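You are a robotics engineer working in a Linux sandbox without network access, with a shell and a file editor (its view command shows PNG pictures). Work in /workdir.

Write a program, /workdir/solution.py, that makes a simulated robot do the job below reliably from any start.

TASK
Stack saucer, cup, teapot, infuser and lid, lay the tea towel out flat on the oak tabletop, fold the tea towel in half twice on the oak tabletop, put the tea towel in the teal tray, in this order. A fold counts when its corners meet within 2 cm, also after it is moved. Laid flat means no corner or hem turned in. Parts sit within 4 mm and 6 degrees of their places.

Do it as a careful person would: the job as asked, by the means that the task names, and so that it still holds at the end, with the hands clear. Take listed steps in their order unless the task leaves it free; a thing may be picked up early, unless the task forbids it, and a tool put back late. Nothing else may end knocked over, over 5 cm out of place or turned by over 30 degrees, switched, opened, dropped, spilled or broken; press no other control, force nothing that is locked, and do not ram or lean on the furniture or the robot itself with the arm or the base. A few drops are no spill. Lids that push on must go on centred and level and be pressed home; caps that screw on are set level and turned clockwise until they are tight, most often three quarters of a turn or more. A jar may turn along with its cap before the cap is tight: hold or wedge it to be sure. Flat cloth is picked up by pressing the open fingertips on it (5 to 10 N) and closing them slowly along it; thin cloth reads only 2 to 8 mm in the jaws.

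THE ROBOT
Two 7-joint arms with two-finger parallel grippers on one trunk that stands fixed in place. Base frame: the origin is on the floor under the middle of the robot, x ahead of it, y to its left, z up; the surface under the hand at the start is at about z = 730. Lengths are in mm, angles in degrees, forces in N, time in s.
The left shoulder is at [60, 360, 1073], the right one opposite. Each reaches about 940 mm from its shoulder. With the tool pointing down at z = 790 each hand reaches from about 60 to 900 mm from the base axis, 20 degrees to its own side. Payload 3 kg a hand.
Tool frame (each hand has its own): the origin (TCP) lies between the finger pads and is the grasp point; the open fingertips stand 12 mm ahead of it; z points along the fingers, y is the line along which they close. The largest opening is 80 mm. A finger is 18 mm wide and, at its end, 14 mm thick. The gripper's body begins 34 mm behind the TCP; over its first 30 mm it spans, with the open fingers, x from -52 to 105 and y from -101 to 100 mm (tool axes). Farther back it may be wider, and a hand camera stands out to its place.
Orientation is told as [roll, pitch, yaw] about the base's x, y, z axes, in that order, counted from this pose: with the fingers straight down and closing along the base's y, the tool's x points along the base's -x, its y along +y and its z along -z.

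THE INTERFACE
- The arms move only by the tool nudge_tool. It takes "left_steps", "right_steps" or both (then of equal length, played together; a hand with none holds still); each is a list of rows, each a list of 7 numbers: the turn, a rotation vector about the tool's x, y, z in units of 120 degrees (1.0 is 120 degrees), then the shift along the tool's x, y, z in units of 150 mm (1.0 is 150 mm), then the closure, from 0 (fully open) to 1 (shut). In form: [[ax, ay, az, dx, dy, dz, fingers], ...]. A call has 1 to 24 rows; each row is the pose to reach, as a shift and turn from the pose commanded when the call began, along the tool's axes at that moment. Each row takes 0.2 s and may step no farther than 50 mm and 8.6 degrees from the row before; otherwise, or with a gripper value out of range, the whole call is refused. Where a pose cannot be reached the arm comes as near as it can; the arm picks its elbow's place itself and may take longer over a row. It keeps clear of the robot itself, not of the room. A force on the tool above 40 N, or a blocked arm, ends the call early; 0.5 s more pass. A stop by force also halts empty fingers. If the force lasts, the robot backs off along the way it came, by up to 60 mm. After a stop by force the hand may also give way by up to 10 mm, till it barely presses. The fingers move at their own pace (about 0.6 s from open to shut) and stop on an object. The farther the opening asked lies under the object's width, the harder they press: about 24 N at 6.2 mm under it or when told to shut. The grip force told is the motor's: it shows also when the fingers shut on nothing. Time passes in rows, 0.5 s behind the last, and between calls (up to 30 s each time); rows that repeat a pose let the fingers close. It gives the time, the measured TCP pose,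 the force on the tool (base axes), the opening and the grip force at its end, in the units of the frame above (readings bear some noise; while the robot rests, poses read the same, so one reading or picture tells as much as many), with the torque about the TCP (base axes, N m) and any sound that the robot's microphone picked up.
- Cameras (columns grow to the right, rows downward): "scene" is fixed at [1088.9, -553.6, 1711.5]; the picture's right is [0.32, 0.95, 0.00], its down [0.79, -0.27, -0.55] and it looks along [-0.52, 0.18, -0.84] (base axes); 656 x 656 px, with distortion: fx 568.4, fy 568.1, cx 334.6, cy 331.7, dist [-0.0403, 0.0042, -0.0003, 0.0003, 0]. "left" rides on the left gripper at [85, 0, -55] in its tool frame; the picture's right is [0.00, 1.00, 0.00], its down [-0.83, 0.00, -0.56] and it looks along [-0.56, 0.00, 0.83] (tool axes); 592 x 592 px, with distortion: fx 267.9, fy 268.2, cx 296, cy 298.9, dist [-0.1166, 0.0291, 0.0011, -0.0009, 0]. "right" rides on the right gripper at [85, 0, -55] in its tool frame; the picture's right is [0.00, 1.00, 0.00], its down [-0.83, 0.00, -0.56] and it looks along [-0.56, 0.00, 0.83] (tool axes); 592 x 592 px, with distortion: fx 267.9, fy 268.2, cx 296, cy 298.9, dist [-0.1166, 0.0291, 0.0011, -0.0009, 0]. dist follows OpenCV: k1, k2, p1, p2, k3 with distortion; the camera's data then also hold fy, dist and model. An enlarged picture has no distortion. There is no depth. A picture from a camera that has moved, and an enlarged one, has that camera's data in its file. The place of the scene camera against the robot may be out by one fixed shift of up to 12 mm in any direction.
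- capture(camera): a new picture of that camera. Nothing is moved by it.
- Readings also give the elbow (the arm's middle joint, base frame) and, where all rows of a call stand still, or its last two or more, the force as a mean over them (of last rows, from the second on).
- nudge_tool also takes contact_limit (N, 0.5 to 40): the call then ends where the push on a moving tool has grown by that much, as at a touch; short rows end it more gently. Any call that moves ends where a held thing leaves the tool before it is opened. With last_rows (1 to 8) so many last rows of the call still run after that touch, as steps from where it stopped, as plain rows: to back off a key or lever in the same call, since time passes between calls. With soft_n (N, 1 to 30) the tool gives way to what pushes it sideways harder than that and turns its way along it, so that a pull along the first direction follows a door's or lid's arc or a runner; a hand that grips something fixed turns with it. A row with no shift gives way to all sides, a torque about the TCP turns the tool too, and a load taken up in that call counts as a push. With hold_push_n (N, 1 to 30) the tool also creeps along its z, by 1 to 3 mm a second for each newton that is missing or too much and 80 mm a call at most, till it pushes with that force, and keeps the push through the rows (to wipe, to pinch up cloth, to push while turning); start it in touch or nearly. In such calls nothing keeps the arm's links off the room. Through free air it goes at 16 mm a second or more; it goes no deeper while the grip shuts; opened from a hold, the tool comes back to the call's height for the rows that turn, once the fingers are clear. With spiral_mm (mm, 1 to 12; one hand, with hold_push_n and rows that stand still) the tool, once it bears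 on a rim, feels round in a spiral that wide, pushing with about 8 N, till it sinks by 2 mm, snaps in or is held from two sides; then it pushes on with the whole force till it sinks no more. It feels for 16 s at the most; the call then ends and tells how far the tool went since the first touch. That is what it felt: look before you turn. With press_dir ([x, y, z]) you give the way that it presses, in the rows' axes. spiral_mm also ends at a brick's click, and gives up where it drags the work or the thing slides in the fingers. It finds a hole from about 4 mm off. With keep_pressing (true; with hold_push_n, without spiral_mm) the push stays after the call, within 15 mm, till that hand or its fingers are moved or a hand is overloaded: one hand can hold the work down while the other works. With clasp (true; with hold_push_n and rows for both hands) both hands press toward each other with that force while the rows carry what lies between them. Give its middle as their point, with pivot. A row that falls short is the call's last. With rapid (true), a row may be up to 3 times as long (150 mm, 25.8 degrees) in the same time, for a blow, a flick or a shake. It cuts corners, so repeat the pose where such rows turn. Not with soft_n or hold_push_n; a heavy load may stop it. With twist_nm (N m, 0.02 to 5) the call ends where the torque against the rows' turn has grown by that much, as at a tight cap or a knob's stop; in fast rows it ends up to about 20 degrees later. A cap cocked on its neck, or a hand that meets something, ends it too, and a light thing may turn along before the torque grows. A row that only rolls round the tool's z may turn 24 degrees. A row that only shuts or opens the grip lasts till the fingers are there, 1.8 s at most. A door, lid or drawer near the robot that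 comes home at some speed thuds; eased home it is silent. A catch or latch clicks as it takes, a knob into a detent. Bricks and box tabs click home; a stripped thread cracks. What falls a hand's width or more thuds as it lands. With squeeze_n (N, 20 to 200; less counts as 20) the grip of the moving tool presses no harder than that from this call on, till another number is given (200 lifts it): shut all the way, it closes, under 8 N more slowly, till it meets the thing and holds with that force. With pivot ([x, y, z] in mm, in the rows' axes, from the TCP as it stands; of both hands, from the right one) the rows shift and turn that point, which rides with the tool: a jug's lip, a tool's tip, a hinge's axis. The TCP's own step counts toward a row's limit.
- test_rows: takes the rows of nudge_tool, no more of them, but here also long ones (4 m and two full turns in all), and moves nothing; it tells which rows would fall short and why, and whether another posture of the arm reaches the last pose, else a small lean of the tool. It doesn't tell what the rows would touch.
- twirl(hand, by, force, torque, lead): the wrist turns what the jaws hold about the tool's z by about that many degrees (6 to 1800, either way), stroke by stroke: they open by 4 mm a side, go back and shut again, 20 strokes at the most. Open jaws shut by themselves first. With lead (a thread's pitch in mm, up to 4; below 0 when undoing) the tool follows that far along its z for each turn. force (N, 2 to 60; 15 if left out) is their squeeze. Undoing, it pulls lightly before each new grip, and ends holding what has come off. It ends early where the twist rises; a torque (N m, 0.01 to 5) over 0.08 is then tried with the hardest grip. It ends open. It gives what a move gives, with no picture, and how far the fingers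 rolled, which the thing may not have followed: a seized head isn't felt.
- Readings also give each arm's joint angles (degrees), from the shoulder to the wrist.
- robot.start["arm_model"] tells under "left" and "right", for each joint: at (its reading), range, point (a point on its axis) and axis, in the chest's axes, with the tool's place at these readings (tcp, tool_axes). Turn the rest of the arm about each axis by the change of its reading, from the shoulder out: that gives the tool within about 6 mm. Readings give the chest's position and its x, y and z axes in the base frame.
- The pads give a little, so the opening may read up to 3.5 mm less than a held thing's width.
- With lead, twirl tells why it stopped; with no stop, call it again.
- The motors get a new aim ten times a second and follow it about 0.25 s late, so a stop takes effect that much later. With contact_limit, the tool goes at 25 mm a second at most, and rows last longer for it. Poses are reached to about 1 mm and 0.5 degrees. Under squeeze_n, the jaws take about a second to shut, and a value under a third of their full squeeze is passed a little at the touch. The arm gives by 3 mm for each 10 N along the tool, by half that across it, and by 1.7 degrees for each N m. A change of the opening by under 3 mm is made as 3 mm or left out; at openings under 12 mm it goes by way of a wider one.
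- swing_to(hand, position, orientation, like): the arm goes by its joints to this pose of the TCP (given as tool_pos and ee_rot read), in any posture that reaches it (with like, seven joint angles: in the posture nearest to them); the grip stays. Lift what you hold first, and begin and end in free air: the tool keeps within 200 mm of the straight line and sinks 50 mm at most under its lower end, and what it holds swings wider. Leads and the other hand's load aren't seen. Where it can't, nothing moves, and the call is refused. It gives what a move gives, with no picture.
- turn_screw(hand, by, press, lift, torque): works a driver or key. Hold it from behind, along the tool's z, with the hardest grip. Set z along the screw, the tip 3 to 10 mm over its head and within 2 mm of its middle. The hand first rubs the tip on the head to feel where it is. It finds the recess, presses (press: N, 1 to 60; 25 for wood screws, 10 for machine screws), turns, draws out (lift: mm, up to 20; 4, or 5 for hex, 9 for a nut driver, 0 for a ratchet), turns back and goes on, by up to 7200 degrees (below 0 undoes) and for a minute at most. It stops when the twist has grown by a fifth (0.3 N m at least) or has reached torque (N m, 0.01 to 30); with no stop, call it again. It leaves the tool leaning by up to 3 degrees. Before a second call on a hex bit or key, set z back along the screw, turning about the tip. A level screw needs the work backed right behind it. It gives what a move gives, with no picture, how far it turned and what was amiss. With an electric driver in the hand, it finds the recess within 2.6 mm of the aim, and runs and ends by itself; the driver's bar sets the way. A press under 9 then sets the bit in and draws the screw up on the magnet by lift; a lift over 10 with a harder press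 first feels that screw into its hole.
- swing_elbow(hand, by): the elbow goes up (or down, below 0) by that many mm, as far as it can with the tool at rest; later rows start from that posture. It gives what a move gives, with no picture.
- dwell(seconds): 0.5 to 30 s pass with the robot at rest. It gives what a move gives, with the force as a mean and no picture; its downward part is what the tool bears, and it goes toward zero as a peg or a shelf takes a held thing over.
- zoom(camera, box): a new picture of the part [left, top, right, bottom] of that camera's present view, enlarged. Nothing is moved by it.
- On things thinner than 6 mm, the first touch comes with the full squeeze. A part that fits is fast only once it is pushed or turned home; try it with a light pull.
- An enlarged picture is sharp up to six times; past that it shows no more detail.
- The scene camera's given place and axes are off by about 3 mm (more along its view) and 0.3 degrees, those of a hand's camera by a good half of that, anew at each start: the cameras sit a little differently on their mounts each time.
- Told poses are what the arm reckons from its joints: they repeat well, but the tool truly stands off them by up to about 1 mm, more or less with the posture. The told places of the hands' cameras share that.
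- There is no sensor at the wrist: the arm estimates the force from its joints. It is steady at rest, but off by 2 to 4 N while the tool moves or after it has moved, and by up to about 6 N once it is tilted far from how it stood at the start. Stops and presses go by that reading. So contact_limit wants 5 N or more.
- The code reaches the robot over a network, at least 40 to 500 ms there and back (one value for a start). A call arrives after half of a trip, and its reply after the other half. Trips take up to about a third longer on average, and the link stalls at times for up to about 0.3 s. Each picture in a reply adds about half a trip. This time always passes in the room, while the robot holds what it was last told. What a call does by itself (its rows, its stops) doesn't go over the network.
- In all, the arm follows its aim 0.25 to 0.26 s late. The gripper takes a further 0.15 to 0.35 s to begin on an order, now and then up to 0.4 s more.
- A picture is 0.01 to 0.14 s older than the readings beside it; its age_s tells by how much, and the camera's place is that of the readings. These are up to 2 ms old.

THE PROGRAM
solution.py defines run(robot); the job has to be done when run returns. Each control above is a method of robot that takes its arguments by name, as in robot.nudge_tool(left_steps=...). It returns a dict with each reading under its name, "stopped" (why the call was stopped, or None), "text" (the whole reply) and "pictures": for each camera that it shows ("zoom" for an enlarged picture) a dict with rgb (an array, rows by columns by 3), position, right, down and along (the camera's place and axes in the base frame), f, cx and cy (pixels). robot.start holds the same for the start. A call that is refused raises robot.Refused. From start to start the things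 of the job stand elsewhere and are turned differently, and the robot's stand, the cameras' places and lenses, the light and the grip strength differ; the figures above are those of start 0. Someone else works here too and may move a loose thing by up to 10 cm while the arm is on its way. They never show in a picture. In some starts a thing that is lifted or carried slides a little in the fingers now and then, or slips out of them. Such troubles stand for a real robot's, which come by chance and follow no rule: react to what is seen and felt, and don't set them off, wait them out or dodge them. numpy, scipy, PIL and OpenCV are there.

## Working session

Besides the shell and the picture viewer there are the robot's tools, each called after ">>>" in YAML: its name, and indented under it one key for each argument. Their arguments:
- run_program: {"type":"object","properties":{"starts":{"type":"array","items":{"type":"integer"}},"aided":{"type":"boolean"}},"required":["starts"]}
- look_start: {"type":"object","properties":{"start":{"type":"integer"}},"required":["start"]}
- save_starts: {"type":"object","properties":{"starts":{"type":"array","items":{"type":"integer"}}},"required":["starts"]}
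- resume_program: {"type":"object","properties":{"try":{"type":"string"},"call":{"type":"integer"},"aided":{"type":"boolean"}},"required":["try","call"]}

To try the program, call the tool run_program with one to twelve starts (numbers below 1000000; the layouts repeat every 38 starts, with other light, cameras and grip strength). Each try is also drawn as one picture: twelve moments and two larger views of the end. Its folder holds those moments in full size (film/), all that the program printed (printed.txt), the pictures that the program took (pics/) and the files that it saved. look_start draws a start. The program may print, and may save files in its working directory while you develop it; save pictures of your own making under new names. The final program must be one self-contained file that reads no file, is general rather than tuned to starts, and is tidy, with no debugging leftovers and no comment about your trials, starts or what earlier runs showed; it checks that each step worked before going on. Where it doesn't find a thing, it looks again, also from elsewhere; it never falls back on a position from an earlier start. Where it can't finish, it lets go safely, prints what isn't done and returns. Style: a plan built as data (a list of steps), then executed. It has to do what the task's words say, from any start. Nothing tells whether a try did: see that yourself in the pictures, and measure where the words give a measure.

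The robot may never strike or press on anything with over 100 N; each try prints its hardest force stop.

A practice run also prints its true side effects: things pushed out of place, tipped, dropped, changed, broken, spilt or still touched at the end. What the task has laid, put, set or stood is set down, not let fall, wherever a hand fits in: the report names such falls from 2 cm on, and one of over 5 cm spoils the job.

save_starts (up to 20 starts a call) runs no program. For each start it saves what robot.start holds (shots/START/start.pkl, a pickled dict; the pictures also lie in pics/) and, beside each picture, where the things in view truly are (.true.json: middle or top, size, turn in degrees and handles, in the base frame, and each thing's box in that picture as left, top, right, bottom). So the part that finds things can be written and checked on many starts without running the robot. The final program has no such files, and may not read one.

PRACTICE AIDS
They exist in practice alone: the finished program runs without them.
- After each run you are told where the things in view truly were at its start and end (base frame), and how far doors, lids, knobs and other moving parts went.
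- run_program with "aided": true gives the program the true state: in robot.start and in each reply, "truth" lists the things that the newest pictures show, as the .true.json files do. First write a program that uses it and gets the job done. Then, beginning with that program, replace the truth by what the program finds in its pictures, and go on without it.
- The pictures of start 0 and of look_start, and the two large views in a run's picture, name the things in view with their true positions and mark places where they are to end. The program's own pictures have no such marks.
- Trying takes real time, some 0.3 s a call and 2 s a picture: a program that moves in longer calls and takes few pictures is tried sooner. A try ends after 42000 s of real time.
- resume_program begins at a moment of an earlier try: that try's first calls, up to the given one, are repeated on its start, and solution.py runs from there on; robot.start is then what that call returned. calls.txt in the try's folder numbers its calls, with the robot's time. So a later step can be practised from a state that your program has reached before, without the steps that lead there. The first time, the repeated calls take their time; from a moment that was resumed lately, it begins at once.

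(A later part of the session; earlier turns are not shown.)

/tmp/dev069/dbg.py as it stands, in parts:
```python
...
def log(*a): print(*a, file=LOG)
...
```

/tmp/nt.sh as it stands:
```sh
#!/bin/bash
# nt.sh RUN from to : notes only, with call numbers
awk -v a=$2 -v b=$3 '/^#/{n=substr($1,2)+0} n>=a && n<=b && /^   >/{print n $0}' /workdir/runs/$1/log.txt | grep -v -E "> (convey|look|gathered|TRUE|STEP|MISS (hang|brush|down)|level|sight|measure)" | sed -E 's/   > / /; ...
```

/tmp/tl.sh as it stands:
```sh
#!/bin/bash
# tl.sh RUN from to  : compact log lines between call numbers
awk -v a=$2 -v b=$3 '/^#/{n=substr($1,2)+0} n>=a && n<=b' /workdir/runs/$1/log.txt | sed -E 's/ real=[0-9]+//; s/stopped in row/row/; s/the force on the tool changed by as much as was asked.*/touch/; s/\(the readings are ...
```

```bash
cd /workdir; sed -n 1,167p dev/towel.py; sed -n '210,$p' dev/towel.py
```

```text
# ---------------------------------------------------------------- finding corners in the air

DIAGONAL = 456.0


def beside(tip, toward, back, up, lean):
    return tip - bearing(toward) * back + UP * up, tool_axes(toward, lean)


def approach(hand, tip):
    """The heading along which a hand can best reach up to a point in the air."""
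    swing = np.interp(norm((tip - SHOULDER[hand])[:2]), (350.0, 550.0, 650.0, 750.0), (80.0, 60.0, 42.0, 36.0))
    return azimuth(hand, tip) + (swing if hand == "right" else -swing)


def looking_poses(hand, tip):
    side = 1.0 if hand == "right" else -1.0
    return [beside(tip, approach(hand, tip) + side * swing, 215.0, 110.0, 85.0) for swing in (22.0, 0.0, -22.0)]


def reaching_poses(tip, toward):
    """Poses that bring the fingers, pointing upward, round a hanging corner from below."""
    return [beside(tip, toward, *place) for place in ((170.0, -30.0, 120.0), (15.0, -40.0, 125.0), (0.0, 20.0, 125.0))]


def legs_to_look(job, hand, tip):
    first, *rest = looking_poses(hand, tip)
    return [{hand: pose} for pose in job.rig.route(hand, job.rig.aim[hand], first, OPEN) + rest]


def hang_up(job, holder, twist):
    """Lifts the towel clear of the table, to where the other hand can reach its lower end. Gives that place."""
    taker, options = other(holder), []
    for u, v, h in product(np.arange(-200.0, -39.0, 40.0), np.arange(-100.0, 261.0, 40.0), (300.0, 345.0, 390.0)):
        tip = job.table.at(u, v, h)
        if pointing_for_reach(holder, tip + UP * DIAGONAL)[1]:
            room = min(arm_room(job, taker, *pose) for pose in reaching_poses(tip, approach(taker, tip))[:2])
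            distance = norm((tip - SHOULDER[taker])[:2])
            options.append((norm(tip - job.table.at(-100.0, -20.0, 300.0)) / 10.0 + lacking(room, 60.0, 5.0)
                            + lacking(130.0, abs(distance - 570.0), 20.0), tip))
    options.sort(key=lambda option: option[0])
    job.rig.raise_elbows(holder)
    for rank in RANKS[RANKS < len(options)]:
        tip = options[rank][1]
        toward = approach(taker, tip)
        stages = [raised(job, [holder], 300.0), {holder: (tip + UP * DIAGONAL, toward + 180.0 + twist)}]
        reaching = [{taker: pose} for pose in reaching_poses(tip, toward)]
        if job.rig.can(legs_through(job, stages) + legs_to_look(job, taker, tip) + reaching):
            note('station', holder, rank, options[rank][0], job.table.local(tip))
            convey(job, stages)
            return tip
    raise Stuck("no place was found to hang the towel")


def find_lowest_corner(job, hand, guess):
    """Looks at the hanging towel from three sides, and again if it ends far from the guess or not plainly in a corner."""
    for last in (False, True):
        legs, views = legs_to_look(job, hand, guess), []
        if not job.rig.can(legs):
            break
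        for part in (legs[:-2], legs[-2:-1], legs[-1:]):
            job.rig.play(part + [{hand: ()}])
            views.append(job.rig.capture(hand))
            note('look', 'low')
        tip, is_corner = lowest_point(views, guess)
        note('lowest', tip, 'low', is_corner, 'length', norm(tip - job.rig.aim[other(hand)][0]))
        if abs(tip[2] - guess[2]) < 110.0 and (is_corner or last):
            return tip, is_corner
        guess = at_height(guess, np.clip(tip[2] - 30.0, guess[2] + 10.0, guess[2] + 170.0))
    raise Failed("the lower end of the hanging towel was not found")


def levelling_legs(job, taker, tip, toward):
    """Legs that swing two hands from one above the other to side by side, with the tools turning downward."""
    holder = other(taker)
    top = job.rig.aim[holder][0]
    span, legs = np.clip(norm(top - tip) - 70.0, 250.0, 370.0), []
    for share in (1 / 3, 2 / 3, 1.0):
        line = bearing(toward) * np.sin(share * np.pi / 2) + UP * np.cos(share * np.pi / 2)
        middle = at_height((top + tip) / 2, np.interp(share, (0, 1), ((top + tip)[2] / 2, tip[2] + 120.0)))
        legs.append(poses_of({taker: (middle - line * span / 2, toward), holder: (middle + line * span / 2, toward + 180.0)}))
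        if share < 1.0:
            legs[-1][taker] = beside(middle - line * span / 2, toward, 0.0, 0.0, 125.0 * (1.0 - share))
    return legs


def take_lowest_corner(job, holder, twist):
    """Hangs the towel from one hand and takes its lowest corner with the other. Gives how far down that hung."""
    rig, taker = job.rig, other(holder)
    tip, is_corner = find_lowest_corner(job, taker, hang_up(job, holder, twist))
    length = norm(tip - rig.aim[holder][0])
    for swing in (0.0, 12.0, -12.0, 24.0, -24.0):
        toward = approach(taker, tip) + swing
        poses, levelling = reaching_poses(tip, toward), levelling_legs(job, taker, tip, toward)
        if min(arm_room(job, taker, *pose) for pose in poses) > 10.0 and rig.can([{taker: pose} for pose in poses] + levelling):
            break
    else:
        raise Failed("the hand does not get to the hanging corner")
    rig.move(taker, *poses[:2])
    rig.move(taker, poses[2], (), (None, None, 0.0), step=22.0)
    note('air', swing, rig.width(taker), 'held', rig.capture(taker))
    if not job.holds(taker):
        rig.move(taker, (None, None, OPEN), *poses[1::-1], looking_poses(taker, tip)[1])
        raise Failed("the hanging corner was not gripped")
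    if not rig.play(levelling, step=40.0, persist=3) or not all(map(job.holds, HANDS)):
        raise Failed("the towel slipped out of the fingers")
    note('level', 'held')
    job.cornered = job.cornered | {taker} if is_corner else job.cornered - {taker}
    return length


def hand_over(job, keeper):
    """Brings both hands close together high above the table and lets one of them go."""
    rig, hand, path = job.rig, other(keeper), ((0.0, 630.0),)
    span = np.clip(norm(rig.aim["left"][0] - rig.aim["right"][0]) - 10.0, 190.0, 250.0)
    lays = lays_over(job, np.arange(-260.0, -19.0, 40.0), np.arange(-100.0, 121.0, 40.0), np.arange(-150.0, -29.0, 20.0), 1.0)
    here = {hand: p for hand, (p, _) in rig.aim.items()}
    costs = sum(norm(p - here[hand]) for hand, (p, _) in lays.stages(span, path)[0].items()) / 30.0
    costs += lacking(-job.table.outside(TABLE_HALF, lays.at(0.0, 0.0)), 100.0)
    try:
        lay = best_lay(job, "hand the towel over", lays, costs, span, path)
    except Stuck:
        release(job, [hand], OPEN)
        job.park(hand)
        return
    convey(job, [raised(job, HANDS, LIFT)] + lay.stages(span, path))
    rig.move(hand, (None, None, OPEN))
    p, yaw = lay.stages(510.0, path)[0][hand]
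    rig.move(hand, (p, leant_for_reach(hand, p, yaw)))


# ---------------------------------------------------------------- laying the towel out

SHORT_SPAN = 295.0
LIFT = 200.0
FLAT_AT = -73.0
SPREAD = ((405.0, 425.0), (400.0, 392.0), (280.0, 320.0), (125.0, 180.0), (50.0, 108.0), (15.0, 62.0), (0.0, 40.0))


@dataclass
class Trail:
    """How two hands trail the towel on the table: how far apart they are, and their way as distances back and heights.

    hem gives how deep the cloth hangs at distances from the middle between them, and corner where the corner a
    short edge from a hand then lies, from that middle toward the hand and back.
    """
    span: float
    path: tuple
    hem: tuple
    corner: tuple


BY_DIAGONAL = Trail(450.0, ((253.0, 275.0), (245.0, 215.0), (125.0, 150.0), (0.0, 62.0)), ((109.0, 230.0), (222.0, 46.0)), (105.0, 158.0))
BY_LONG_EDGE = Trail(350.0, ((290.0, 310.0), (282.0, 245.0), (140.0, 165.0), (0.0, 62.0)), ((200.0, 230.0), (262.0, 0.0)), (180.0, 220.0))


def pinching_cost(job, hand, points, spread):
    """A cost for how badly a hand could pinch at points that may turn out so far from these."""
    return (lacking(spare_reach(hand, at_height(points, TABLE_Z + 14.0)), spread - 15.0)
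            + lacking(norm((points - SHOULDER[hand])[..., :2]), spread + 420.0, 12.0)
            + lacking(clear_of_trays(job, points), spread + 45.0, 4.0)
            + lacking(-job.table.outside(TABLE_HALF, points), spread + 15.0, 4.0)
            + lacking(clear_of_china(job, points), spread + 70.0, 6.0))


    costs = costs[best] + sum((twist / 20.0) ** 2 for twist in twists) + sum(stage_cost(job, x) for x in stages) / 3
    for hand, x in zip(HANDS, asked):
        roll = wrist_roll(hand, *stages[0][hand]) - wrist_roll(hand, aim[hand][0], yaw_of(aim[hand][1]))
        costs += IMPOSSIBLE * (np.abs(roll - x) > 190.0)
    lift = raised(job, HANDS, LIFT)
    return lays[choose(job, what, costs, lambda index: legs_through(job, [lift] + lays[index].stages(span, path)))]


def hang_taut(job, lay, path, longest):
    """Lifts the towel to the start of a path and pulls it taut. Gives how far apart the hands then are."""
    span = norm(job.rig.aim["left"][0] - job.rig.aim["right"][0])
    convey(job, [raised(job, HANDS, LIFT)] + lay.stages(np.clip(span - 15.0, 190.0, longest - 85.0), path[:1]))
    return stretch(job, longest)


def across_line(pinches, line):
    """Ways to pinch, with a cost where the pleat would not run along a line."""
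    return [(cost + 12.0 * np.sin(np.radians(yaw - heading(line))) ** 2, point, yaw) for cost, point, yaw in pinches]


def take_two(job, pairs, limit=300.0):
    """Pinches the best of some pairs (cost, tip, tip) with both hands. Tells whether they got to one."""
    options = []
    for cost, *tips in pairs:
        for order in (tips, tips[::-1]):
            line = order[1].point - order[0].point
            ways = {hand: across_line(tip.pinches, line) for hand, tip in zip(HANDS, order)}
            turned = lacking(70.0, abs(wrap(heading(line) - job.table.angle + 90.0)), 4.0)
            lifted = crowding(*(arm_balls(hand, tip.point + UP * LIFT, -UP, heading(line)) for hand, tip in zip(HANDS, order)))
            options += [(cost + more + turned + lifted, poses) for more, poses in press_pairs(job, ways, NIP.gap)]
    try:
        poses = reachable(job, [option for option in options if option[0] < limit], NIP.gap)
    except Failed:
        return False
    job.respread += 1
    if not pinch(job, poses, NIP):
        raise Failed("the towel was not gripped by both hands")
    return True


def take_anywhere(job, outline):
    """Pinches the towel with one hand, at best on a square corner far from its middle."""
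    ways = [(cost + abs(tip.angle - 90.0) / 6.0 + (240.0 - norm(tip.point - outline.middle)) / 4.0, point, yaw)
            for tip in outline.tips() for cost, point, yaw in tip.pinches]
    ways += [(110.0, outline.middle, yaw) for yaw in (0.0, 60.0, 120.0)]
    if not pinch(job, reachable(job, [x for hand in HANDS for x in press_poses(job, hand, ways, NIP.gap)], NIP.gap), NIP):
        raise Failed("the towel was not gripped")


def next_corner(lays, trail, keeper, back=None):
    """Where the corner a short edge from the keeper's lies, once the towel has been trailed."""
    return lays.at(trail.corner[0] * (1.0 if keeper == "right" else -1.0), back or trail.corner[1])


def lifting_cost(job, stage):
    """The cost of a stage once the hands have risen from it with the towel."""
    return stage_cost(job, {hand: (at_height(p, TABLE_Z + LIFT), yaw) for hand, (p, yaw) in stage.items()})


def edge_cost(job, keeper, held, yaw, corner, spread):
    """The cost of pinching a corner while the keeper holds the one next to it, and of lifting both."""
    hand, line = other(keeper), heading(held - corner)
    stages = [{hand: (at_height(corner, TABLE_Z + 14.0), line + half_turn), keeper: (held, yaw)} for half_turn in (0.0, 180.0)]
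    return pinching_cost(job, hand, corner, spread) + np.min([stage_cost(job, x) + lifting_cost(job, x) for x in stages], 0) / 2


def plan_trailing(job, trail, trusted):
    """The hand that had best keep its corner, preferably a trusted one, and the ways with their costs to trail the towel.

    Which flap comes out on top changes with the keeper and with the way of trailing, so a choice that has failed is
    not made again at once.
    """
    grid = np.meshgrid(np.arange(-220.0, 161.0, 20.0), np.arange(-180.0, 141.0, 20.0), np.arange(-135.0, -44.0, 15.0), (1.0, -1.0))
    u, v, angle, side = (x.ravel() for x in grid)
    every = Lays(*job.table.at(u, v).T[:2], job.table.angle + angle, side, 0.0, 180.0)
    plans = []
    for keeper in HANDS:
        touchdown = next_corner(every, trail, keeper, trail.path[1][0] + 15.0)
        costs = lacking(np.minimum(-job.table.outside(TABLE_HALF, touchdown), clear_of_trays(job, touchdown)), 50.0, 4.0)
        costs += np.abs(angle + 90.0) / 10.0 + 60.0 * (keeper not in trusted)
        costs += 70.0 * (trail is BY_DIAGONAL and winding(keeper, side) == job.winding)
        for (back, h), along in product(trail.path, np.linspace(-230.0, 230.0, 9)):
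            hem = every.at(along, back, h - min(h, np.interp(abs(along), *trail.hem)))
            costs += lacking(clear_of_china(job, hem), 45.0, 5.0)
        best = np.argsort(costs + pinching_cost(job, other(keeper), next_corner(every, trail, keeper), 40.0))[:900]
        lays = every[best]
        stages = lays.stages(trail.span, trail.path)
        costs = costs[best] + edge_cost(job, keeper, *stages[-1][keeper], next_corner(lays, trail, keeper), 40.0)
        whole = costs + sum(stage_cost(job, stages[i]) for i in (0, 2, 3)) / 3
        best = np.argsort(whole)[:100]
        plans.append((whole.min(), keeper, lays[best], costs[best]))
    note('trail cost', [plan[0] for plan in plans], sorted(trusted), job.winding)
    return min(plans, key=lambda plan: plan[0])[1:]


def winding(keeper, side):
    return side if keeper == "left" else -side


def lay_trailing(job, trail, keeper, lays, costs):
    """Pulls the towel taut between the hands and trails what hangs below on the table. Gives the way it took."""
    lay = best_lay(job, "trail the towel", lays, costs, trail.span, trail.path)
    span = hang_taut(job, lay, trail.path, trail.span + 32.0) - 8.0
    note('crown' if trail is BY_DIAGONAL else 'longedge', 'held', keeper, lay.side)
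    if span > DIAGONAL - 2.0:
        job.cornered = set(HANDS)
    convey(job, lay.stages(span, trail.path), step=30.0)
    return lay


def lean_away(job, keeper, place):
    """Leans the keeper's tool so that its arm leaves room over a place."""
    p, axes = job.rig.aim[keeper]
    for aside in (0.5, 0.25):
        leant = leant_for_reach(keeper, p, yaw_of(axes), unit(at_height(place - p, 0.0)) * aside)
        if job.clearance(p, leant, 0.0, job.posts()) > 20.0 and job.rig.can([{keeper: (p, leant)}]):
            job.rig.move(keeper, (p, leant))
            return


def make_room(job, keeper, corner, edge):
    """Moves the keeper so that the other hand can pinch the corner an edge away, drawing that along if need be.

    Gives the corner's new place.
    """
    job.park(other(keeper))
    p, axes = job.rig.aim[keeper]
    places = Frame(p, 0.0).grid(180.0, 180.0, 20.0, 62.0)
    away = at_height(places - corner, 0.0)
    drawn = np.maximum(norm(away) - edge + 32.0, 0.0)
    corners = corner + unit(away) * drawn[..., None]
    stage = {keeper: (places, yaw_of(axes) + wrap(heading(away) - heading(p - corner)))}
    costs = edge_cost(job, keeper, *stage[keeper], corners, 20.0) + norm(places - p) / 8.0 + drawn / 5.0
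    costs += lacking(norm(away), edge - 55.0) + lacking(norm(places - p), 70.0, 5.0)
    index = choose(job, "make room at the towel's corner", costs, lambda index: legs_through(job, [candidate(index, costs.shape, stage)]))
    convey(job, [candidate(index, costs.shape, stage)], step=25.0)
    return corners[index]


def free_corners(job, held, places):
    """The corners that lie free near places, given by the lengths of their edges to a held one: (cost, edge, tip)."""
    tips, found = Outline([job.look(np.mean(list(places.values()), 0), 370.0)], job.table).tips(), []
    note('tips', [job.table.local(x) for x in places.values()], [(job.table.local(tip.point)[:2].astype(int), int(tip.angle), int(min(tip.free, 999))) for tip in tips], 'towel')
    for (edge, place), tip in product(places.items(), tips):
        off = norm(tip.point - place)
        if edge - 130.0 < norm(tip.point - held) < edge + 5.0 and off < 110.0 and abs(tip.angle - 95.0) < 28.0 and tip.free > 57.0:
            found.append((off / 5.0 + abs(tip.angle - 95.0) + lacking(tip.free, 85.0, 2.5) + (edge - TOWEL[1]) / 2.5, edge, tip))
    return sorted(found, key=lambda option: option[0])


def take_next_corner(job, keeper, places):
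    """Lets the other hand go and pinches with it a corner next to the keeper's. Gives the length of that edge."""
    hand, grip, cramped = other(keeper), NIP, False
    for _ in range(4):
        lean_away(job, keeper, places[min(places)])
        release(job, [hand] if job.rig.gap[hand] < OPEN else [])
        held = at_height(job.rig.aim[keeper][0], TABLE_Z)
        corners, options = free_corners(job, held, places), []
        if not corners:
            raise Failed("the towel's next corner did not show")
        for doubt, edge, tip in corners:
            ways = across_line(tip.pinches, tip.point - held) * bool(clear_of_trays(job, tip.point) > 0.0)
            for cost, poses in press_poses(job, hand, ways, grip.gap):
                cost += lifting_cost(job, stage_of({keeper: job.rig.aim[keeper], **poses})) / 2
                options += [(cost + doubt, poses)] * bool(cramped or cost < 110.0)
        try:
            poses = reachable(job, options, grip.gap)
        except Failed:
            _, edge, tip = corners[0]
            places, cramped = {edge: make_room(job, keeper, tip.point, edge)}, True
            continue
        _, edge, tip = min(corners, key=lambda corner: norm(corner[2].point - poses[hand][0]))
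        if pinch(job, poses, grip):
            return edge
        places, grip = {edge: tip.point}, WIDE_NIP
    raise Failed("the towel's next corner was not gripped")


def lane(job):
    """The line between the trays, as a place along the table's v, that the towel is best laid along and folded on."""
    vs = np.arange(-120.0, 120.0, 4.0)
    lines = job.table.at(np.linspace(-270.0, 120.0, 14), vs[:, None])
    room = clear_of_trays(job, lines).min(1)
    costs = lacking(room, TOWEL[1] / 2 + 45.0, 20.0) + lacking(room, TOWEL[1] / 2 + 10.0, 1.0)
    costs += creasing_cost(job, job.table.at(FLAT_AT, vs), np.full_like(vs, job.table.angle + 90.0), TOWEL[1]) / 4.0
    return vs[np.argmin(costs)]


def spread(job, keeper=None):
    """Draws the towel by the two held corners onto the table, and lets them drop just past its near edge.

    If it does not come out in its full width, a corner that was taken in the air may be twisted: it is turned.
    """
    middle = lane(job)
    lays = lays_over(job, np.arange(-342.0, -279.0, 12.0), middle + np.arange(-48.0, 25.0, 12.0), -90.0, 1.0)
    u, v, _ = job.table.local(lays.at(0.0, 0.0)).T
    costs = np.abs(u + 318.0) / 2.0 + np.abs(v - middle) / 2.0
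    costs += lacking(clear_of_trays(job, job.table.at(-100.0, v)), TOWEL[1] / 2 + 10.0, 3.0)
    for twist in (0.0, -150.0, 300.0) if keeper else (0.0,):
        lay = best_lay(job, "spread the towel", lays, costs, 235.0, SPREAD, {keeper: twist * job.winding})
        span = hang_taut(job, lay, SPREAD, SHORT_SPAN + 10.0)
        if span > SHORT_SPAN:
            raise Failed("the hands did not have a short edge of the towel")
        note('edge', 'held', keeper, twist * job.winding, [int(wrap(g)) for g in lay.grips])
        convey(job, lay.stages(span - 6.0, SPREAD), step=30.0)
        job.towel = lay.at(0.0, 200.0)
        width = scene_width(job, Frame(lay.at(0.0, 275.0), job.table.angle))
        note('share', width, 'towel')
        if width > TOWEL[1] - 35.0:
            break
        convey(job, lay.stages(span - 6.0, SPREAD[2::-1]))
        if width < 60.0:
            break
    if width <= TOWEL[1] - 35.0:
        raise Failed("the towel did not open on the table")
    job.winding = 0.0
    apart = lay.stages(span + 60.0, ((-8.0, 48.0),))
    clear = all(job.clearance(*pose, 50.0, job.posts()) > 15.0 for pose in poses_of(apart[0]).values())
    release(job, HANDS, 50.0, apart * clear)


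def slide(job, ways, shift, turned=0.0):
    """Presses on the cloth in one of some ways (a cost, the middle, the yaw) and slides it, turning as well."""
    posts, options = job.posts(), []
    for hand in HANDS:
        for cost, poses in press_poses(job, hand, ways, OPEN):
            p, axes = poses[hand]
            final = turn(UP, turned) @ axes
            if abs(wrist_roll(hand, p + shift, yaw_of(final)) - wrist_roll(hand, p, yaw_of(axes)) - turned) < 120.0:
                options.append((cost + pressing_cost(job, hand, p + shift, final, OPEN, posts), poses))
    poses = reachable(job, options, OPEN)
    (hand, (_, axes)), = poses.items()
    press(job, poses, OPEN, 6.5)
    job.rig.move(hand, (job.rig.aim[hand][0] + shift, turn(UP, turned) @ axes), (), step=13.0, swing=7.0,
                 hold_push_n=6.5, press_dir=[float(x) for x in -axes[2]])
    release(job, [hand], OPEN)


def draw_onto_table(job):
    """Draws the towel by its far end until the near end has come up over the table's edge."""
    outline = see_towel(job)
    note('laid', outline, 'towel')
    u, v, _ = job.table.local(outline.rim).T
    if u.max() < -170.0:
        raise Failed("too little of the towel lay on the table")
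    middles = [np.mean([v[band].min(), v[band].max()]) if band.any() else 0.0
               for band in (np.abs(u - u.max() + 60.0) < 30.0, np.abs(u + 240.0) < 20.0)]
    end = np.median(u[(u > u.max() - 90.0) & (np.abs(v - middles[0]) < 60.0) | (u == u.max())])
    skew = np.clip(np.degrees(np.arctan2(middles[0] - middles[1], max(end + 180.0, 150.0))), -10.0, 10.0)
    point = job.table.at(end - 20.0, middles[0])
    goal = job.table.at(FLAT_AT + TOWEL[0] / 2 - 20.0, np.clip(lane(job), middles[0] - 25.0, middles[0] + 25.0))
    note('draw', skew, job.table.local(point), job.table.local(goal))
    slide(job, [(0.0, point, job.table.angle + skew)], goal - point, -skew)
    job.towel = goal - job.table.u * 180.0


def set_down_cloth(job):
    """Opens the hands, after laying whatever cloth they hold on the free part of the table."""
    holders = sorted((hand for hand in HANDS if job.holds(hand)), key=lambda hand: spare_reach(hand, job.table.at(-100.0, 0.0, 50.0)))
    release(job, [hand for hand in HANDS if hand not in holders[-1:] and job.rig.gap[hand] < OPEN], OPEN)
    for hand in holders[-1:]:
        with suppress(Stuck):
            job.park(other(hand))
        ends = job.table.grid(200.0, 120.0, 20.0)[:, :, None]
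        yaws = yaw_of(job.rig.aim[hand][1]) + np.array([0.0, -60.0, 60.0])
        stages = [{hand: (ends + job.table.u * u + UP * h, yaws)} for u, h in ((160.0, 470.0), (150.0, 330.0), (0.0, 35.0))]
        costs = sum(stage_cost(job, stage) for stage in stages) + norm(ends - job.table.at(-150.0, -20.0)) / 5.0
        costs += lacking(clear_of_china(job, ends), 130.0) + lacking(-job.table.outside(TABLE_HALF, ends), 80.0)
        lift = raised(job, [hand], 300.0)

        def legs_of(index):
            return legs_through(job, [lift] + [candidate(index, costs.shape, stage) for stage in stages])

        with suppress(Failed):
            job.rig.play(legs_of(choose(job, "set the towel down", costs, legs_of)), step=35.0, persist=4)
        job.towel = at_height(job.rig.aim[hand][0], TABLE_Z) + job.table.u * 80.0
        release(job, [hand], OPEN)


def short_edges(outline):
    """Pairs of square corners, with costs, that lie a short edge apart on a towel that is mostly open."""
    pairs = []
    for a, b in combinations(outline.tips(), 2):
        flaws = abs(norm(a.point - b.point) - TOWEL[1]), abs(a.angle - 90.0), abs(b.angle - 90.0)
        depth = abs(np.cross(unit(a.point - b.point), outline.middle - a.point)[2])
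        if outline.area > 0.65 * TOWEL.prod() and flaws[0] < 40.0 and max(flaws[1:]) < 22.0 and depth > 145.0:
            pairs.append((sum(flaws) / 2.0, a, b))
    return pairs


def leave_diagonal(job, keeper, lays, costs):
    """From both hands on a diagonal, gets to a short edge, by way of a long one if the other corner lies covered.

    Gives the hand that still has a corner which was taken in the air, if any.
    """
    lay = lay_trailing(job, BY_DIAGONAL, keeper, lays, costs)
    job.winding = winding(keeper, lay.side)
    places = {edge: next_corner(lay, BY_DIAGONAL, hand) for edge, hand in zip(TOWEL, (other(keeper), keeper))}
    if take_next_corner(job, keeper, places) == TOWEL[1]:
        return keeper
    second, lays, costs = plan_trailing(job, BY_LONG_EDGE, {other(keeper)})
    lay = lay_trailing(job, BY_LONG_EDGE, second, lays, costs)
    take_next_corner(job, second, {TOWEL[1]: next_corner(lay, BY_LONG_EDGE, second)})
    return keeper if second == keeper else None


def take_short_edge(job):
    """From the towel in one hand or both, gets to both holding the ends of a short edge. Gives what leave_diagonal gives."""
    holder = max((hand for hand in HANDS if job.holds(hand)), key=lambda hand: hand in job.cornered)
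    for count in range(4):
        taker = other(holder)
        if job.holds(taker):
            hand_over(job, holder)
        else:
            release(job, [taker] if job.rig.gap[taker] < OPEN else [], OPEN)
            job.park(taker)
        if job.rig.twisted(taker):
            job.park(taker)
        length, holder = take_lowest_corner(job, holder, (-70.0, 0.0, 70.0)[job.rounds % 3]), taker
        if length > 410.0 - 10.0 * count:
            keeper, lays, costs = plan_trailing(job, BY_DIAGONAL, job.cornered)
            if keeper in job.cornered or count:
                return leave_diagonal(job, keeper, lays, costs)
    raise Failed("the towel did not hang open")


def far_edge(job, outline):
    """The same for the far end of a towel that is nearly flat. Spread by that end, it is turned over."""
    frame, size = outline.box(job.table.angle)
    tips = []
    for side in (-1.0, 1.0):
        point = outline.rim[np.argmin(norm(outline.rim - frame.at(size[0] / 2, side * size[1] / 2)))]
        middle = point - frame.u * 30.0 - frame.v * side * 14.0
        tips.append(Tip(point, 90.0, [(abs(skew) / 3.0, middle, frame.angle + 90.0 + skew) for skew in np.arange(-40.0, 41.0, 20.0)]))
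    nearly_flat = outline.area > 0.8 * TOWEL.prod() and size[0] > size[1] and norm(tips[0].point - tips[1].point) > 215.0
    return [(0.0, *tips)] * bool(nearly_flat)


def take_far_edge(job):
    """Pinches the far corners of a towel that is nearly flat, after sliding it nearer if they are out of reach."""
    pairs, (frame, _) = far_edge(job, job.outline), job.outline.box(job.table.angle)
    u, v, _ = job.table.local(frame.centre)
    if not pairs or u < FLAT_AT - 40.0:
        return take_two(job, pairs)
    if take_two(job, pairs, 90.0):
        return True
    job.towel = job.table.at(FLAT_AT - 65.0, np.clip(0.0, v - 25.0, v + 25.0))
    slide(job, [(x / 5.0, frame.at(x - 100.0, 0.0), frame.angle) for x in (0.0, 50.0, 100.0)], job.towel - frame.centre)
    job.outline = see_towel(job)
    return take_two(job, far_edge(job, job.outline))


def open_out(job):
    """One round of getting a short edge into the hands and spreading the towel by it."""
    job.rounds, keeper = job.rounds + 1, None
    if len(job.free_hands()) < 2:
        keeper = take_short_edge(job)
    elif not (job.respread < 2 and take_far_edge(job) or job.respread == 0 and take_two(job, short_edges(job.outline))):
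        job.respread = 0
        take_anywhere(job, job.outline)
        keeper = take_short_edge(job)
    spread(job, keeper)
    draw_onto_table(job)


def lies_flat(job):
    """Looks at the towel from right above and tells whether it lies on the tabletop with nothing turned in."""
    job.outline = see_towel(job, closely=True)
    frame, size = job.outline.box(job.table.angle)
    corners, deepest = job.outline.dents(frame, size)
    note('flat', job.table.local(frame.centre), frame.angle - job.table.angle, size, corners, deepest, job.outline.bluntness(frame, size), 'towel')
    on_top = job.table.outside(TABLE_HALF, job.outline.rim).max() < 6.0 and clear_of_trays(job, job.outline.rim).min() > -6.0
    straight = np.all(size > TOWEL - 6.0) and corners.max() < 18.0 and deepest < 13.0
    return on_top and straight and job.outline.bluntness(frame, size).max() < 13.0


def lay_flat(job):
    """Opens the towel out once, from however it lies or hangs, and checks it."""
    stuck = sum(isinstance(failure, Stuck) for failure in job.failures[-2:]) == 2
    if stuck or len(job.failures) > 3 or job.crease is not None:
        job.crease = None
        set_down_cloth(job)
    if len(job.free_hands()) == 2:
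        job.failures.clear()
        release(job, [hand for hand in HANDS if job.rig.gap[hand] < OPEN], OPEN)
        job.outline = job.outline or see_towel(job)
    open_out(job)
    if not lies_flat(job):
        raise Failed("a corner or hem of the towel is turned in")
```

```bash
cd /workdir; bash /tmp/nt.sh 072_start612 247 990 210 | grep -E " (flat|FAILED|draw|share|edge|reach|pinch|laid|fold) " | grep -v "laid outline" | sed -E 's/TRUE(\[\[.*\]\]) /\1/; s/a corner or hem.*in/TURNED/' | cut -c1-200 | head -90
```

```text
247 FAILED  the towel's next corner did not show 380.00
283 reach 0 74 ((r [-112,16] -195 20))
292 pinch 0 ((2 30)) [[-99,28,1],[-290,87,67],[-87,-199,13],[-189,-260,5]]0.45
296 edge l:c1@17 r:c0@22 sides[252,387,251,347] left 0 (-87 -178)
299 share 270 [[-330,-149,21],[-330,91,52],[-19,123,1],[-15,-149,1]]0.86
307 draw 0 [-43,-15,0] [103,-12,0]
307 reach 0 1 ((r [-43,-15] 0 0))
319 flat [-79,-13,0] 0 [397,271] [3,3,9,5] 6 [4,3,5,3] [[-279,-147,1],[-280,123,1],[114,127,1],[115,-147,1]]1.0
322 reach 0 172 ((l [-81,100] -251 20) (r [-80,-128] 90 10))
326 choose lay the fold down 237 22 0 ((l [-305,74,35] 108) (r [-305,-154,35] 90))
334 pinch 3 ((3 0) (3 0)) [[-259,-159,1],[-279,114,1],[113,119,1],[98,-156,1]]0.96
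355 fold [-109,-125,2] [-102,-121,0] -215 [187,243] [4,34,44,13] 33 0 214 [[-101,-209,41],[-179,-57,1],[43,-74,1],[-117,-221,5]]0.4
356 MISS fold [[13,69,41],[90,-83,1],[-132,-66,1],[29,81,5]] f1 [41,223] max 222 top 47 w [] t 570.9
356 FAILED fold the tea towel in half the towel's edges do not meet 570.90
359 reach 0 22 ((r [8,-66] 55 0))
367 pinch 0 ((2 30)) [[-100,-209,40],[-179,-57,1],[29,-63,1],[-117,-221,5]]0.4
394 reach 0 48 ((r [-29,-7] 53 0))
402 pinch 0 ((2 31)) [[40,208,59],[-46,-6,1],[166,-165,1],[-16,-114,1]]0.44
407 edge l:c0@22 r:c1@29 sides[256,332,235,337] left -0 (96 -164)
410 share 270 [[-360,104,48],[-357,-137,16],[-12,-132,1],[-40,123,20]]0.85
418 draw 2 [-39,3,0] [103,-12,0]
418 reach 0 1 ((r [-39,3] 2 0))
430 flat [-79,-11,0] -0 [397,271] [4,0,8,14] 10 [3,0,5,14] [[-278,127,6],[-279,-143,1],[115,-148,1],[100,107,20]]1.0
430 FAILED  TURNED 700.70
430 reach 0 41 ((r [-79,-11] -0 20))
440 reach 0 185 ((l [-281,96] 15 0) (r [-260,-122] -43 40))
450 pinch 0 ((2 31) (1 31)) [[-309,101,14],[-297,-128,-6],[61,-137,1],[42,118,20]]0.91
454 edge l:c0@28 r:c1@53 sides[233,289,256,305] None 0 (101 42)
457 share 270 [[-366,97,37],[-362,-133,-7],[-13,-146,1],[-31,109,20]]0.88
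465 draw 1 [-37,-9,0] [103,-12,0]
465 reach 0 0 ((r [-37,-9] 1 0))
477 flat [-75,-10,0] 0 [398,272] [4,1,8,15] 11 [4,0,5,14] [[-276,127,5],[-273,-145,1],[120,-146,1],[103,109,20]]1.0
477 FAILED  TURNED 784.10
477 reach 0 41 ((r [-75,-10] 0 20))
487 reach 0 8 ((r [25,-125] -90 0))
495 pinch 0 ((2 31)) [[-293,127,5],[-272,-146,1],[38,-136,1],[48,111,20]]0.87
523 reach 0 11 ((r [-35,23] 61 0))
531 pinch 0 ((2 30)) [[35,216,50],[-53,22,1],[151,-184,14],[66,0,13]]0.35
535 edge l:c0@26 r:c1@26 sides[223,333,236,345] left -0 (99 -153)
538 share 275 [[-367,95,42],[-353,-126,17],[-12,-176,1],[-6,79,15]]0.88
546 draw -6 [-19,-33,0] [103,-12,0]
546 reach 0 1 ((r [-19,-33] -6 0))
558 flat [-78,-19,0] 0 [397,273] [5,1,6,15] 12 [5,1,4,14] [[-280,117,6],[-275,-154,2],[119,-153,1],[98,100,15]]0.99
558 FAILED  TURNED 924.00
558 reach 0 41 ((r [-78,-19] 0 20))
568 reach 0 110 ((l [10,115] -226 30) (r [27,-118] -86 0))
578 pinch 0 ((0 24) (0 24)) [[-306,120,5],[-269,-151,2],[63,-139,1],[43,107,15]]0.88
578 FAILED  the towel was not gripped by both hands 963.30
586 reach 0 117 ((l [11,109] -227 30) (r [30,-119] -87 0))
596 pinch 0 ((0 24) (3 10)) [[-303,119,5],[-271,-151,2],[45,-142,1],[52,102,15]]0.87
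596 FAILED  the towel was not gripped by both hands 1008.70
629 reach 0 33 ((r [-37,-2] 56 0))
637 pinch 0 ((0 24)) [[29,204,73],[-80,18,7],[104,-145,3],[-12,-104,1]]0.46
644 reach 0 12 ((r [-47,7] 54 0))
652 pinch 0 ((2 31)) [[28,203,73],[-66,9,3],[85,-144,3],[-29,-92,1]]0.43
657 edge l:c0@23 r:c1@28 sides[234,334,244,351] left -0 (102 141)
660 share 275 [[-351,115,58],[-360,-122,20],[-10,-173,1],[-15,79,15]]0.84
668 draw -4 [-19,-35,0] [103,-12,0]
668 reach 0 0 ((r [-19,-35] -4 0))
680 flat [-80,-11,0] -1 [396,273] [3,2,7,15] 12 [2,2,6,14] [[-277,130,4],[-281,-138,9],[111,-150,1],[97,101,15]]1.0
680 FAILED  TURNED 1150.40
680 reach 0 4 ((r [78,-138] 90 0))
688 pinch 0 ((3 4)) [[-271,121,4],[-266,-149,9],[94,-152,1],[99,97,15]]0.96
716 reach 0 34 ((r [-36,27] 58 0))
724 pinch 0 ((2 25)) [[33,228,52],[-56,29,3],[157,-166,8],[-5,-95,1]]0.44
728 edge l:c0@24 r:c1@21 sides[226,345,243,342] left -0 (98 171)
731 share 275 [[-363,98,41],[-360,-124,18],[-4,-173,5],[-6,80,15]]0.88
739 draw -5 [-11,-33,0] [103,-12,0]
743 reach 0 0 ((r [-11,-33] -5 0))
755 flat [-79,-16,0] 0 [396,272] [4,1,3,16] 13 [3,1,1,14] [[-280,121,4],[-276,-148,8],[118,-151,4],[94,101,15]]0.98
755 FAILED  TURNED 1278.10
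755 reach 0 41 ((r [-79,-16] 0 20))
765 reach 0 239 ((l [-282,88] 1 0) (r [-263,-129] -37 20))
777 pinch 0 ((2 10) (1 30)) [[-317,88,-29],[-301,-132,-6],[61,-137,4],[35,115,15]]0.89
781 edge l:c0@59 r:c1@47 sides[177,309,252,308] None 0 (117 48)
784 share 270 [[-359,54,22],[-363,-123,7],[7,-123,4],[-34,127,15]]0.85
792 draw 2 [-23,7,0] [103,-12,0]
792 reach 0 0 ((r [-23,7] 2 0))
804 flat [-75,-9,0] 1 [396,266] [6,9,6,16] 12 [5,3,4,15] [[-273,98,1],[-272,-138,6],[122,-145,4],[97,107,15]]0.96
804 FAILED  TURNED 1372.20
804 reach 0 41 ((r [-75,-9] 1 20))
814 reach 0 120 ((l [11,108] -228 30) (r [27,-119] -88 0))
824 pinch 0 ((0 24) (2 31)) [[-296,93,-31],[-278,-149,6],[42,-137,1],[40,112,15]]0.87
824 FAILED  the towel was not gripped by both hands 1412.20
857 reach 0 21 ((r [-28,-14] 66 0))
865 pinch 0 ((2 31)) [[40,204,51],[-45,-16,2],[138,-173,20],[132,-31,3]]0.39
869 edge l:c0@22 r:c1@26 sides[264,337,228,334] left -0 (95 177)
872 share 275 [[-361,114,40],[-360,-140,21],[-1,-164,1],[-9,89,15]]0.91
880 draw -4 [-14,-26,0] [103,-12,0]
884 reach 0 1 ((r [-14,-26] -4 0))
```

```bash
cd /workdir; bash /tmp/tl.sh 072_start612 571 578 260 | grep -v "^>" | sed -E 's/ R\[.*//' ; for f in runs/072_start*/log.txt; do awk -v s=${f:14:3} '/^#/{n=substr($1,2)+0} /STEP/{on=($0~/in half [0-9]/)} on && /> pinch /{a=$0} on && /MISS fold/{print s, n, a, $0}' $f; done | sed -E 's/TRUE.*MISS fold.*f1/f1/; s/, /,/g; s/   > pinch 3.30//; s/ w \[.*//; s/ max [0-9]+//; s/([0-9]\.[0-9])0/\1/g' | paste - - 
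```

```text
#571 L[16] [624.9,-286.4,806.7] [0.3,30.1,133.1] F[0.8,-0.6,0.1] w42.2/0 q[50,69,-1,59,0,22,-177]
#572 L[4] [629.5,-289.2,789.0] [1.0,30.7,133.5] F[1.1,0.1,-0.3] w42.2/0
#573 L[13] [633.4,-295.5,782.0] [1.1,32.3,133.9] F[1.9,0.61,0.74] w30.3/0 q[50,76,-2,50,2,22,-178] t=953.3 STOP row 9 (left hand): the arm was blocked (forearm on something outside); the commanded pose is now the measured one the left forearm leant on somethin
#574
#575 L[1] [632.9,-294.9,780.0] [1.4,31.8,134.0] F[1.97,0.76,0.2] w14.4/0
#576 L[2] [632.9,-294.8,782.9] [1.4,31.8,134.0] F[2.2,0.4,1.0] w14.4/0
#577 L[1] [632.9,-294.8,782.9] [1.4,31.8,134.0] F[2.04,0.36,0.97] w14.4/0
#578 L[4] [632.9,-294.8,782.9] [1.4,31.8,134.0] F[2.05,0.37,1.0] w0.0/25
608 367  ((3.2 1.5) (3.1 1.7)) f1 [4,5] top 14	608 600  ((3.4 0.3) (3.6 0.6)) f1 [9,8] top 16
608 868  ((3.4 0.3) (3.6 0.6)) f1 [10,10] top 17	609 247  ((3.4 1.0) (3.4 0.7)) f1 [5,8] top 14
609 475  ((3.5 0.4) (3.8 0.8)) f1 [7,5] top 8	609 759  ((3.4 0.7) (3.4 0.4)) f1 [4,7] top 12
610 297  ((3.1 2.2) (3.5 0.4)) f1 [29,7] top 11	610 514  ((3.5 0.6) (3.5 1.3)) f1 [9,4] top 13
610 725  ((3.5 0.3) (3.5 0.3)) f1 [10,9] top 16	611 255  ((3.1 1.9) (3.1 0.8)) f1 [2,2] top 7
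611 481  ((2.5 26.0) (3.6 1.0)) f1 [11,9] top 16	612 356  ((3.0 0.0) (3.3 0.4)) f1 [41,223] top 47
613 500  ((3.4 0.5) (3.4 0.4)) f1 [4,6] top 15	613 697  ((3.4 0.5) (3.7 0.7)) f1 [9,19] top 23
615 249  ((3.0 2.4) (3.0 1.9)) f1 [6,5] top 14	615 573  ((3.0 2.4) (3.0 2.4)) f1 [10,7] top 13
617 315  ((3.8 0.4) (3.8 0.6)) f1 [15,6] top 15	617 555  ((3.1 1.5) (3.1 2.4)) f1 [16,9] top 15
617 829  ((2.9 3.9) (3.4 0.3)) f1 [16,10] top 15	620 290  ((3.2 1.5) (3.2 0.7)) f1 [7,6] top 13
620 496  ((3.8 0.6) (3.2 0.7)) f1 [9,9] top 14	623 296  ((3.7 0.6) (3.3 0.9)) f1 [6,5] top 12
623 550  ((3.0 2.4) (3.3 1.7)) f1 [8,2] top 14	623 828  ((3.3 1.9) (3.3 0.6)) f1 [3,8] top 11
634 267  ((3.6 0.8) (3.3 0.0)) f1 [5,9] top 13	634 452  ((3.3 1.7) (5.2 5.2)) f1 [28,12] top 27
634 657  ((3.1 0.6) (3.1 1.3)) f1 [39,25] top 16	634 873  ((3.1 1.1) (3.6 0.5)) f1 [15,2] top 13
640 275  ((3.8 0.2) (3.1 1.8)) f1 [8,7] top 15	640 537  ((3.2 1.3) (3.4 0.7)) f1 [13,194] top 45
640 657  ((3.2 1.3) (3.2 0.6)) f1 [9,10] top 15	640 884  ((3.6 0.1) (2.9 1.6)) f1 [9,5] top 14
```

```bash
cd /workdir; cat > /tmp/f1.py <<'EOF'
import sys,re,glob,json,numpy as np
R=[]
for f in sorted(glob.glob('/workdir/runs/%s_start*/log.txt'%sys.argv[1])):
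    on=False
    for l in open(f):
        if l.startswith('#'): n=int(l[1:].split()[0])
        if 'STEP' in l: on=bool(re.search(r'in half \d',l)); D=None
        if not on: continue
        if '> tilt' in l: tilt=float(l.split()[2])
        if '> fold ' in l: size=re.findall(r'\[[^\]]*\]',l)[2]
        m=re.search(r'MISS (pinched|down|fold) (\[\[.*?\]\])',l)
        if m:
            C=np.array(json.loads(m[2]))
            if m[1]=='pinched': P=C; continue
            top=[0,1] if C[[0,1],2].sum()>C[[3,2],2].sum() else [3,2]; bot=[3,2] if top==[0,1] else [0,1]
            d=(C[top]-C[bot])[:,:2]; d=d[np.argsort(C[top,1])]
            if m[1]=='down': D=d
            else: print(f.split('start')[1][:3],n,'t%d'%tilt,'down',D.T.tolist(),'end',d.T.tolist(),'z',C[top,2].tolist(),size); R.append(d[:,0])
R=np.array(R); R=R[np.abs(R).max(1)<25]; print('top-bottom along onward: mean',R.mean().round(1),'sd',R.std().round(1))
EOF
python /tmp/f1.py 072; grep -h -E "blocked|leant" runs/072_start*/log.txt | sed -E 's/.*STOP//' | cut -c1-330 | sort | uniq -c | sort -rn | head; grep -c -E "blocked|leant" runs/072_start*/log.txt | tr '\n' ' '
```

```text
608 367 t35 down [[-3, 3], [3, 2]] end [[-4, 3], [3, 2]] z [2, 2] [199.5, 279.0]
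608 600 t35 down [[-6, -6], [4, 7]] end [[-6, -6], [5, 7]] z [2, 1] [199.3, 280.6]
608 868 t35 down [[6, 3], [-7, -10]] end [[7, 2], [-7, -10]] z [1, 4] [198.0, 282.0]
609 247 t35 down [[-5, -7], [2, 2]] end [[-4, -7], [2, 2]] z [2, 3] [202.5, 279.0]
609 475 t35 down [[-2, -5], [-3, -4]] end [[-2, -6], [-3, -4]] z [1, 4] [201.0, 280.5]
609 759 t35 down [[-3, -7], [2, 0]] end [[-3, -7], [2, 0]] z [2, 2] [201.3, 280.4]
610 297 t35 down [[-20, -5], [-21, -5]] end [[-20, -5], [-21, -5]] z [5, 2] [197.9, 277.9]
610 514 t35 down [[-3, -8], [-3, -3]] end [[-3, -8], [-3, -3]] z [6, 3] [199.0, 277.3]
610 725 t35 down [[-7, -7], [6, 7]] end [[-7, -7], [6, 7]] z [8, 2] [200.0, 280.9]
611 255 t35 down [[-2, -1], [1, -2]] end [[-2, -1], [1, -1]] z [2, 3] [199.2, 277.5]
611 481 t35 down [[-7, -6], [7, 6]] end [[-8, -6], [7, 6]] z [1, 2] [201.0, 280.3]
612 356 t35 down [[222, -15], [-17, -12]] end [[222, -16], [-17, -12]] z [41, 1] [187.4, 243.7]
613 500 t35 down [[-4, -1], [2, 0]] end [[-3, -2], [2, 0]] z [4, 12] [200.6, 277.3]
613 697 t35 down [[0, -7], [12, 7]] end [[0, -6], [12, 6]] z [2, 15] [198.0, 279.8]
615 249 t35 down [[-2, -5], [5, 2]] end [[-1, -5], [5, 1]] z [5, 2] [200.5, 278.2]
615 573 t35 down [[-4, -6], [5, 4]] end [[-4, -6], [5, 4]] z [9, 1] [200.6, 277.8]
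617 315 t35 down [[-1, -4], [6, 3]] end [[-1, -4], [6, 3]] z [15, 5] [200.9, 279.1]
617 555 t35 down [[-7, -1], [11, 7]] end [[-7, -1], [11, 7]] z [13, 6] [199.4, 281.1]
617 829 t35 down [[-4, -2], [11, 9]] end [[-4, -2], [11, 9]] z [13, 5] [199.9, 281.3]
620 290 t35 down [[-5, -4], [-2, -4]] end [[-5, -4], [-2, -4]] z [5, 1] [199.3, 278.0]
620 496 t35 down [[-5, -2], [7, 10]] end [[-5, -2], [7, 10]] z [4, 2] [199.7, 280.3]
623 296 t35 down [[-5, -4], [3, 3]] end [[-5, -4], [3, 3]] z [2, 3] [199.4, 277.5]
623 550 t35 down [[0, -7], [-1, -3]] end [[0, -7], [-1, -3]] z [1, 3] [198.8, 277.9]
623 828 t35 down [[-1, -6], [3, 2]] end [[-1, -7], [3, 2]] z [2, 4] [198.3, 278.5]
634 267 t35 down [[-1, -3], [-4, -8]] end [[-1, -3], [-4, -8]] z [3, 2] [200.5, 277.0]
634 452 t35 down [[-23, 0], [15, 12]] end [[-23, 0], [15, 12]] z [1, 2] [196.5, 282.3]
634 657 t35 down [[28, 0], [-26, -25]] end [[29, 1], [-26, -25]] z [6, 1] [200.7, 289.9]
634 873 t35 down [[-1, 4], [0, -8]] end [[-1, 5], [0, -8]] z [13, 3] [199.9, 277.6]
640 275 t35 down [[-4, -8], [-5, -2]] end [[-4, -8], [-5, -2]] z [1, 3] [201.4, 281.1]
640 537 t35 down [[-189, -3], [-42, 10]] end [[-189, -5], [-42, 10]] z [37, 1] [188.1, 216.6]
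640 657 t35 down [[-3, -6], [-6, -9]] end [[-3, -6], [-6, -8]] z [8, 2] [202.7, 283.8]
640 884 t35 down [[-2, -8], [4, 3]] end [[-2, -8], [4, 3]] z [2, 2] [202.0, 280.0]
top-bottom along onward: mean -4.1 sd 4.6
      1 #860 nudge_tool L[4] [699.6, -54.1, 817.3] [0.1, 0.3, -167.6] F[-0.3, 0.0, 0.0] w60.5/0 R[4] [547.3, -87.2, 823.5] [-0.3, -9.8, 12.0] F[1.4, -1.4, 0.9] w60.1/0 t=1566.8 real=4  the right wrist leant on something, up to 10 N stops so far: 1
      1 #859 nudge_tool L[1] [702.2, -56.8, 744.0] [0.1, 0.5, -167.3] F[-0.31, -6.16, 23.9] w58.9/0 R[1] [549.2, -86.3, 746.2] [0.0, -10.2, 11.9] F[-2.57, 0.37, 20.19] w58.4/0 t=1565.2 real=4  the right wrist leant on something, up to 11 N stops so far: 1
      1 #858 nudge_tool L[16] [702.2, -56.8, 744.0] [0.2, 0.6, -167.3] F[-0.25, -1.97, 19.26] w58.9/0 q[4,83,56,57,-65,66,-113] R[16] [549.2, -86.2, 746.2] [0.0, -10.2, 12.0] F[-1.02, -2.4, 18.66] w58.4/0 q[41,37,-9,127,13,7,9] t=1564.2 real=14  the right wrist leant on something, up to 13 N stops so far: 1
      1 #822 nudge_tool L[2] [632.2, -305.0, 772.5] [0.4, 32.4, 132.1] F[1.2, -0.2, -0.6] w13.7/0 R[2] [639.1, -520.7, 745.8] [-0.4, 0.0, -88.5] F[-0.5, -1.2, -0.2] w13.3/0 t=1408.4 real=6  the left wrist leant on something, up to 4 N hardest press of base, trunk or arm so far: 46 N stops so far: 10, the hardest at 50 N
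      1 #821 nudge_tool L[1] [632.1, -305.3, 769.9] [0.4, 32.5, 132.1] F[0.98, 0.57, 1.28] w13.7/0 R[1] [640.4, -520.3, 744.1] [-0.2, -0.1, -88.5] F[-0.59, -1.6, 7.49] w13.3/1 t=1406.6 real=6  the left wrist leant on something, up to 5 N hardest press of base, trunk or arm so far: 46 N stops so far: 10, the hardest at 50 N
      1 #820 nudge_tool R[13] [640.4, -520.3, 744.1] [-0.2, -0.1, -88.5] F[-1.12, -1.78, 8.18] w13.3/1 q[18,49,-33,110,44,36,45] t=1405.4 real=23  the left wrist leant on something, up to 4 N hardest press of base, trunk or arm so far: 46 N stops so far: 10, the hardest at 50 N
      1 #594 nudge_tool L[2] [634.8, -304.0, 784.6] [0.6, 32.6, 132.9] F[2.3, -1.1, -0.2] w14.1/0 R[2] [643.1, -521.2, 745.1] [0.0, 0.0, -88.0] F[0.9, -0.4, -0.4] w13.7/0 t=1001.4 real=4  the left forearm leant on something, up to 6 N hardest press of base, trunk or arm so far: 46 N stops so far: 6
      1 #593 nudge_tool L[1] [634.3, -304.4, 781.7] [0.6, 32.7, 132.9] F[1.02, -1.55, 1.33] w14.1/0 R[1] [644.6, -521.3, 744.1] [0.2, -0.1, -87.9] F[2.09, -0.71, 7.28] w13.7/1 t=1000.3 real=4  the left forearm leant on something, up to 6 N hardest press of base, trunk or arm so far: 46 N stops so far: 6
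      1 #592 nudge_tool R[13] [644.5, -521.3, 744.2] [0.1, -0.1, -88.0] F[-0.5, -0.58, 7.96] w13.7/1 q[4,44,-19,111,26,30,55] t=998.9 real=28  the left forearm leant on something, up to 6 N hardest press of base, trunk or arm so far: 46 N stops so far: 6
      1 #590 nudge_tool L[13] [503.5, -388.2, 747.3] [0.5, 40.9, 141.1] F[1.56, -1.31, 7.01] w13.1/0 q[60,82,-4,44,-35,18,-127] t=993.6 real=29  the left forearm leant on something, up to 33 N hardest press of base, trunk or arm so far: 32 N stops so far: 3, the hardest at 50 N
runs/072_start608/log.txt:5 runs/072_start609/log.txt:5 runs/072_start610/log.txt:0 runs/072_start611/log.txt:0 runs/072_start612/log.txt:18 runs/072_start613/log.txt:0 runs/072_start615/log.txt:0 runs/072_start617/log.txt:0 runs/072_start620/log.txt:0 runs/072_start623/log.txt:0 runs/072_start634/log.txt:0 runs/072_start640/log.txt:3 
```

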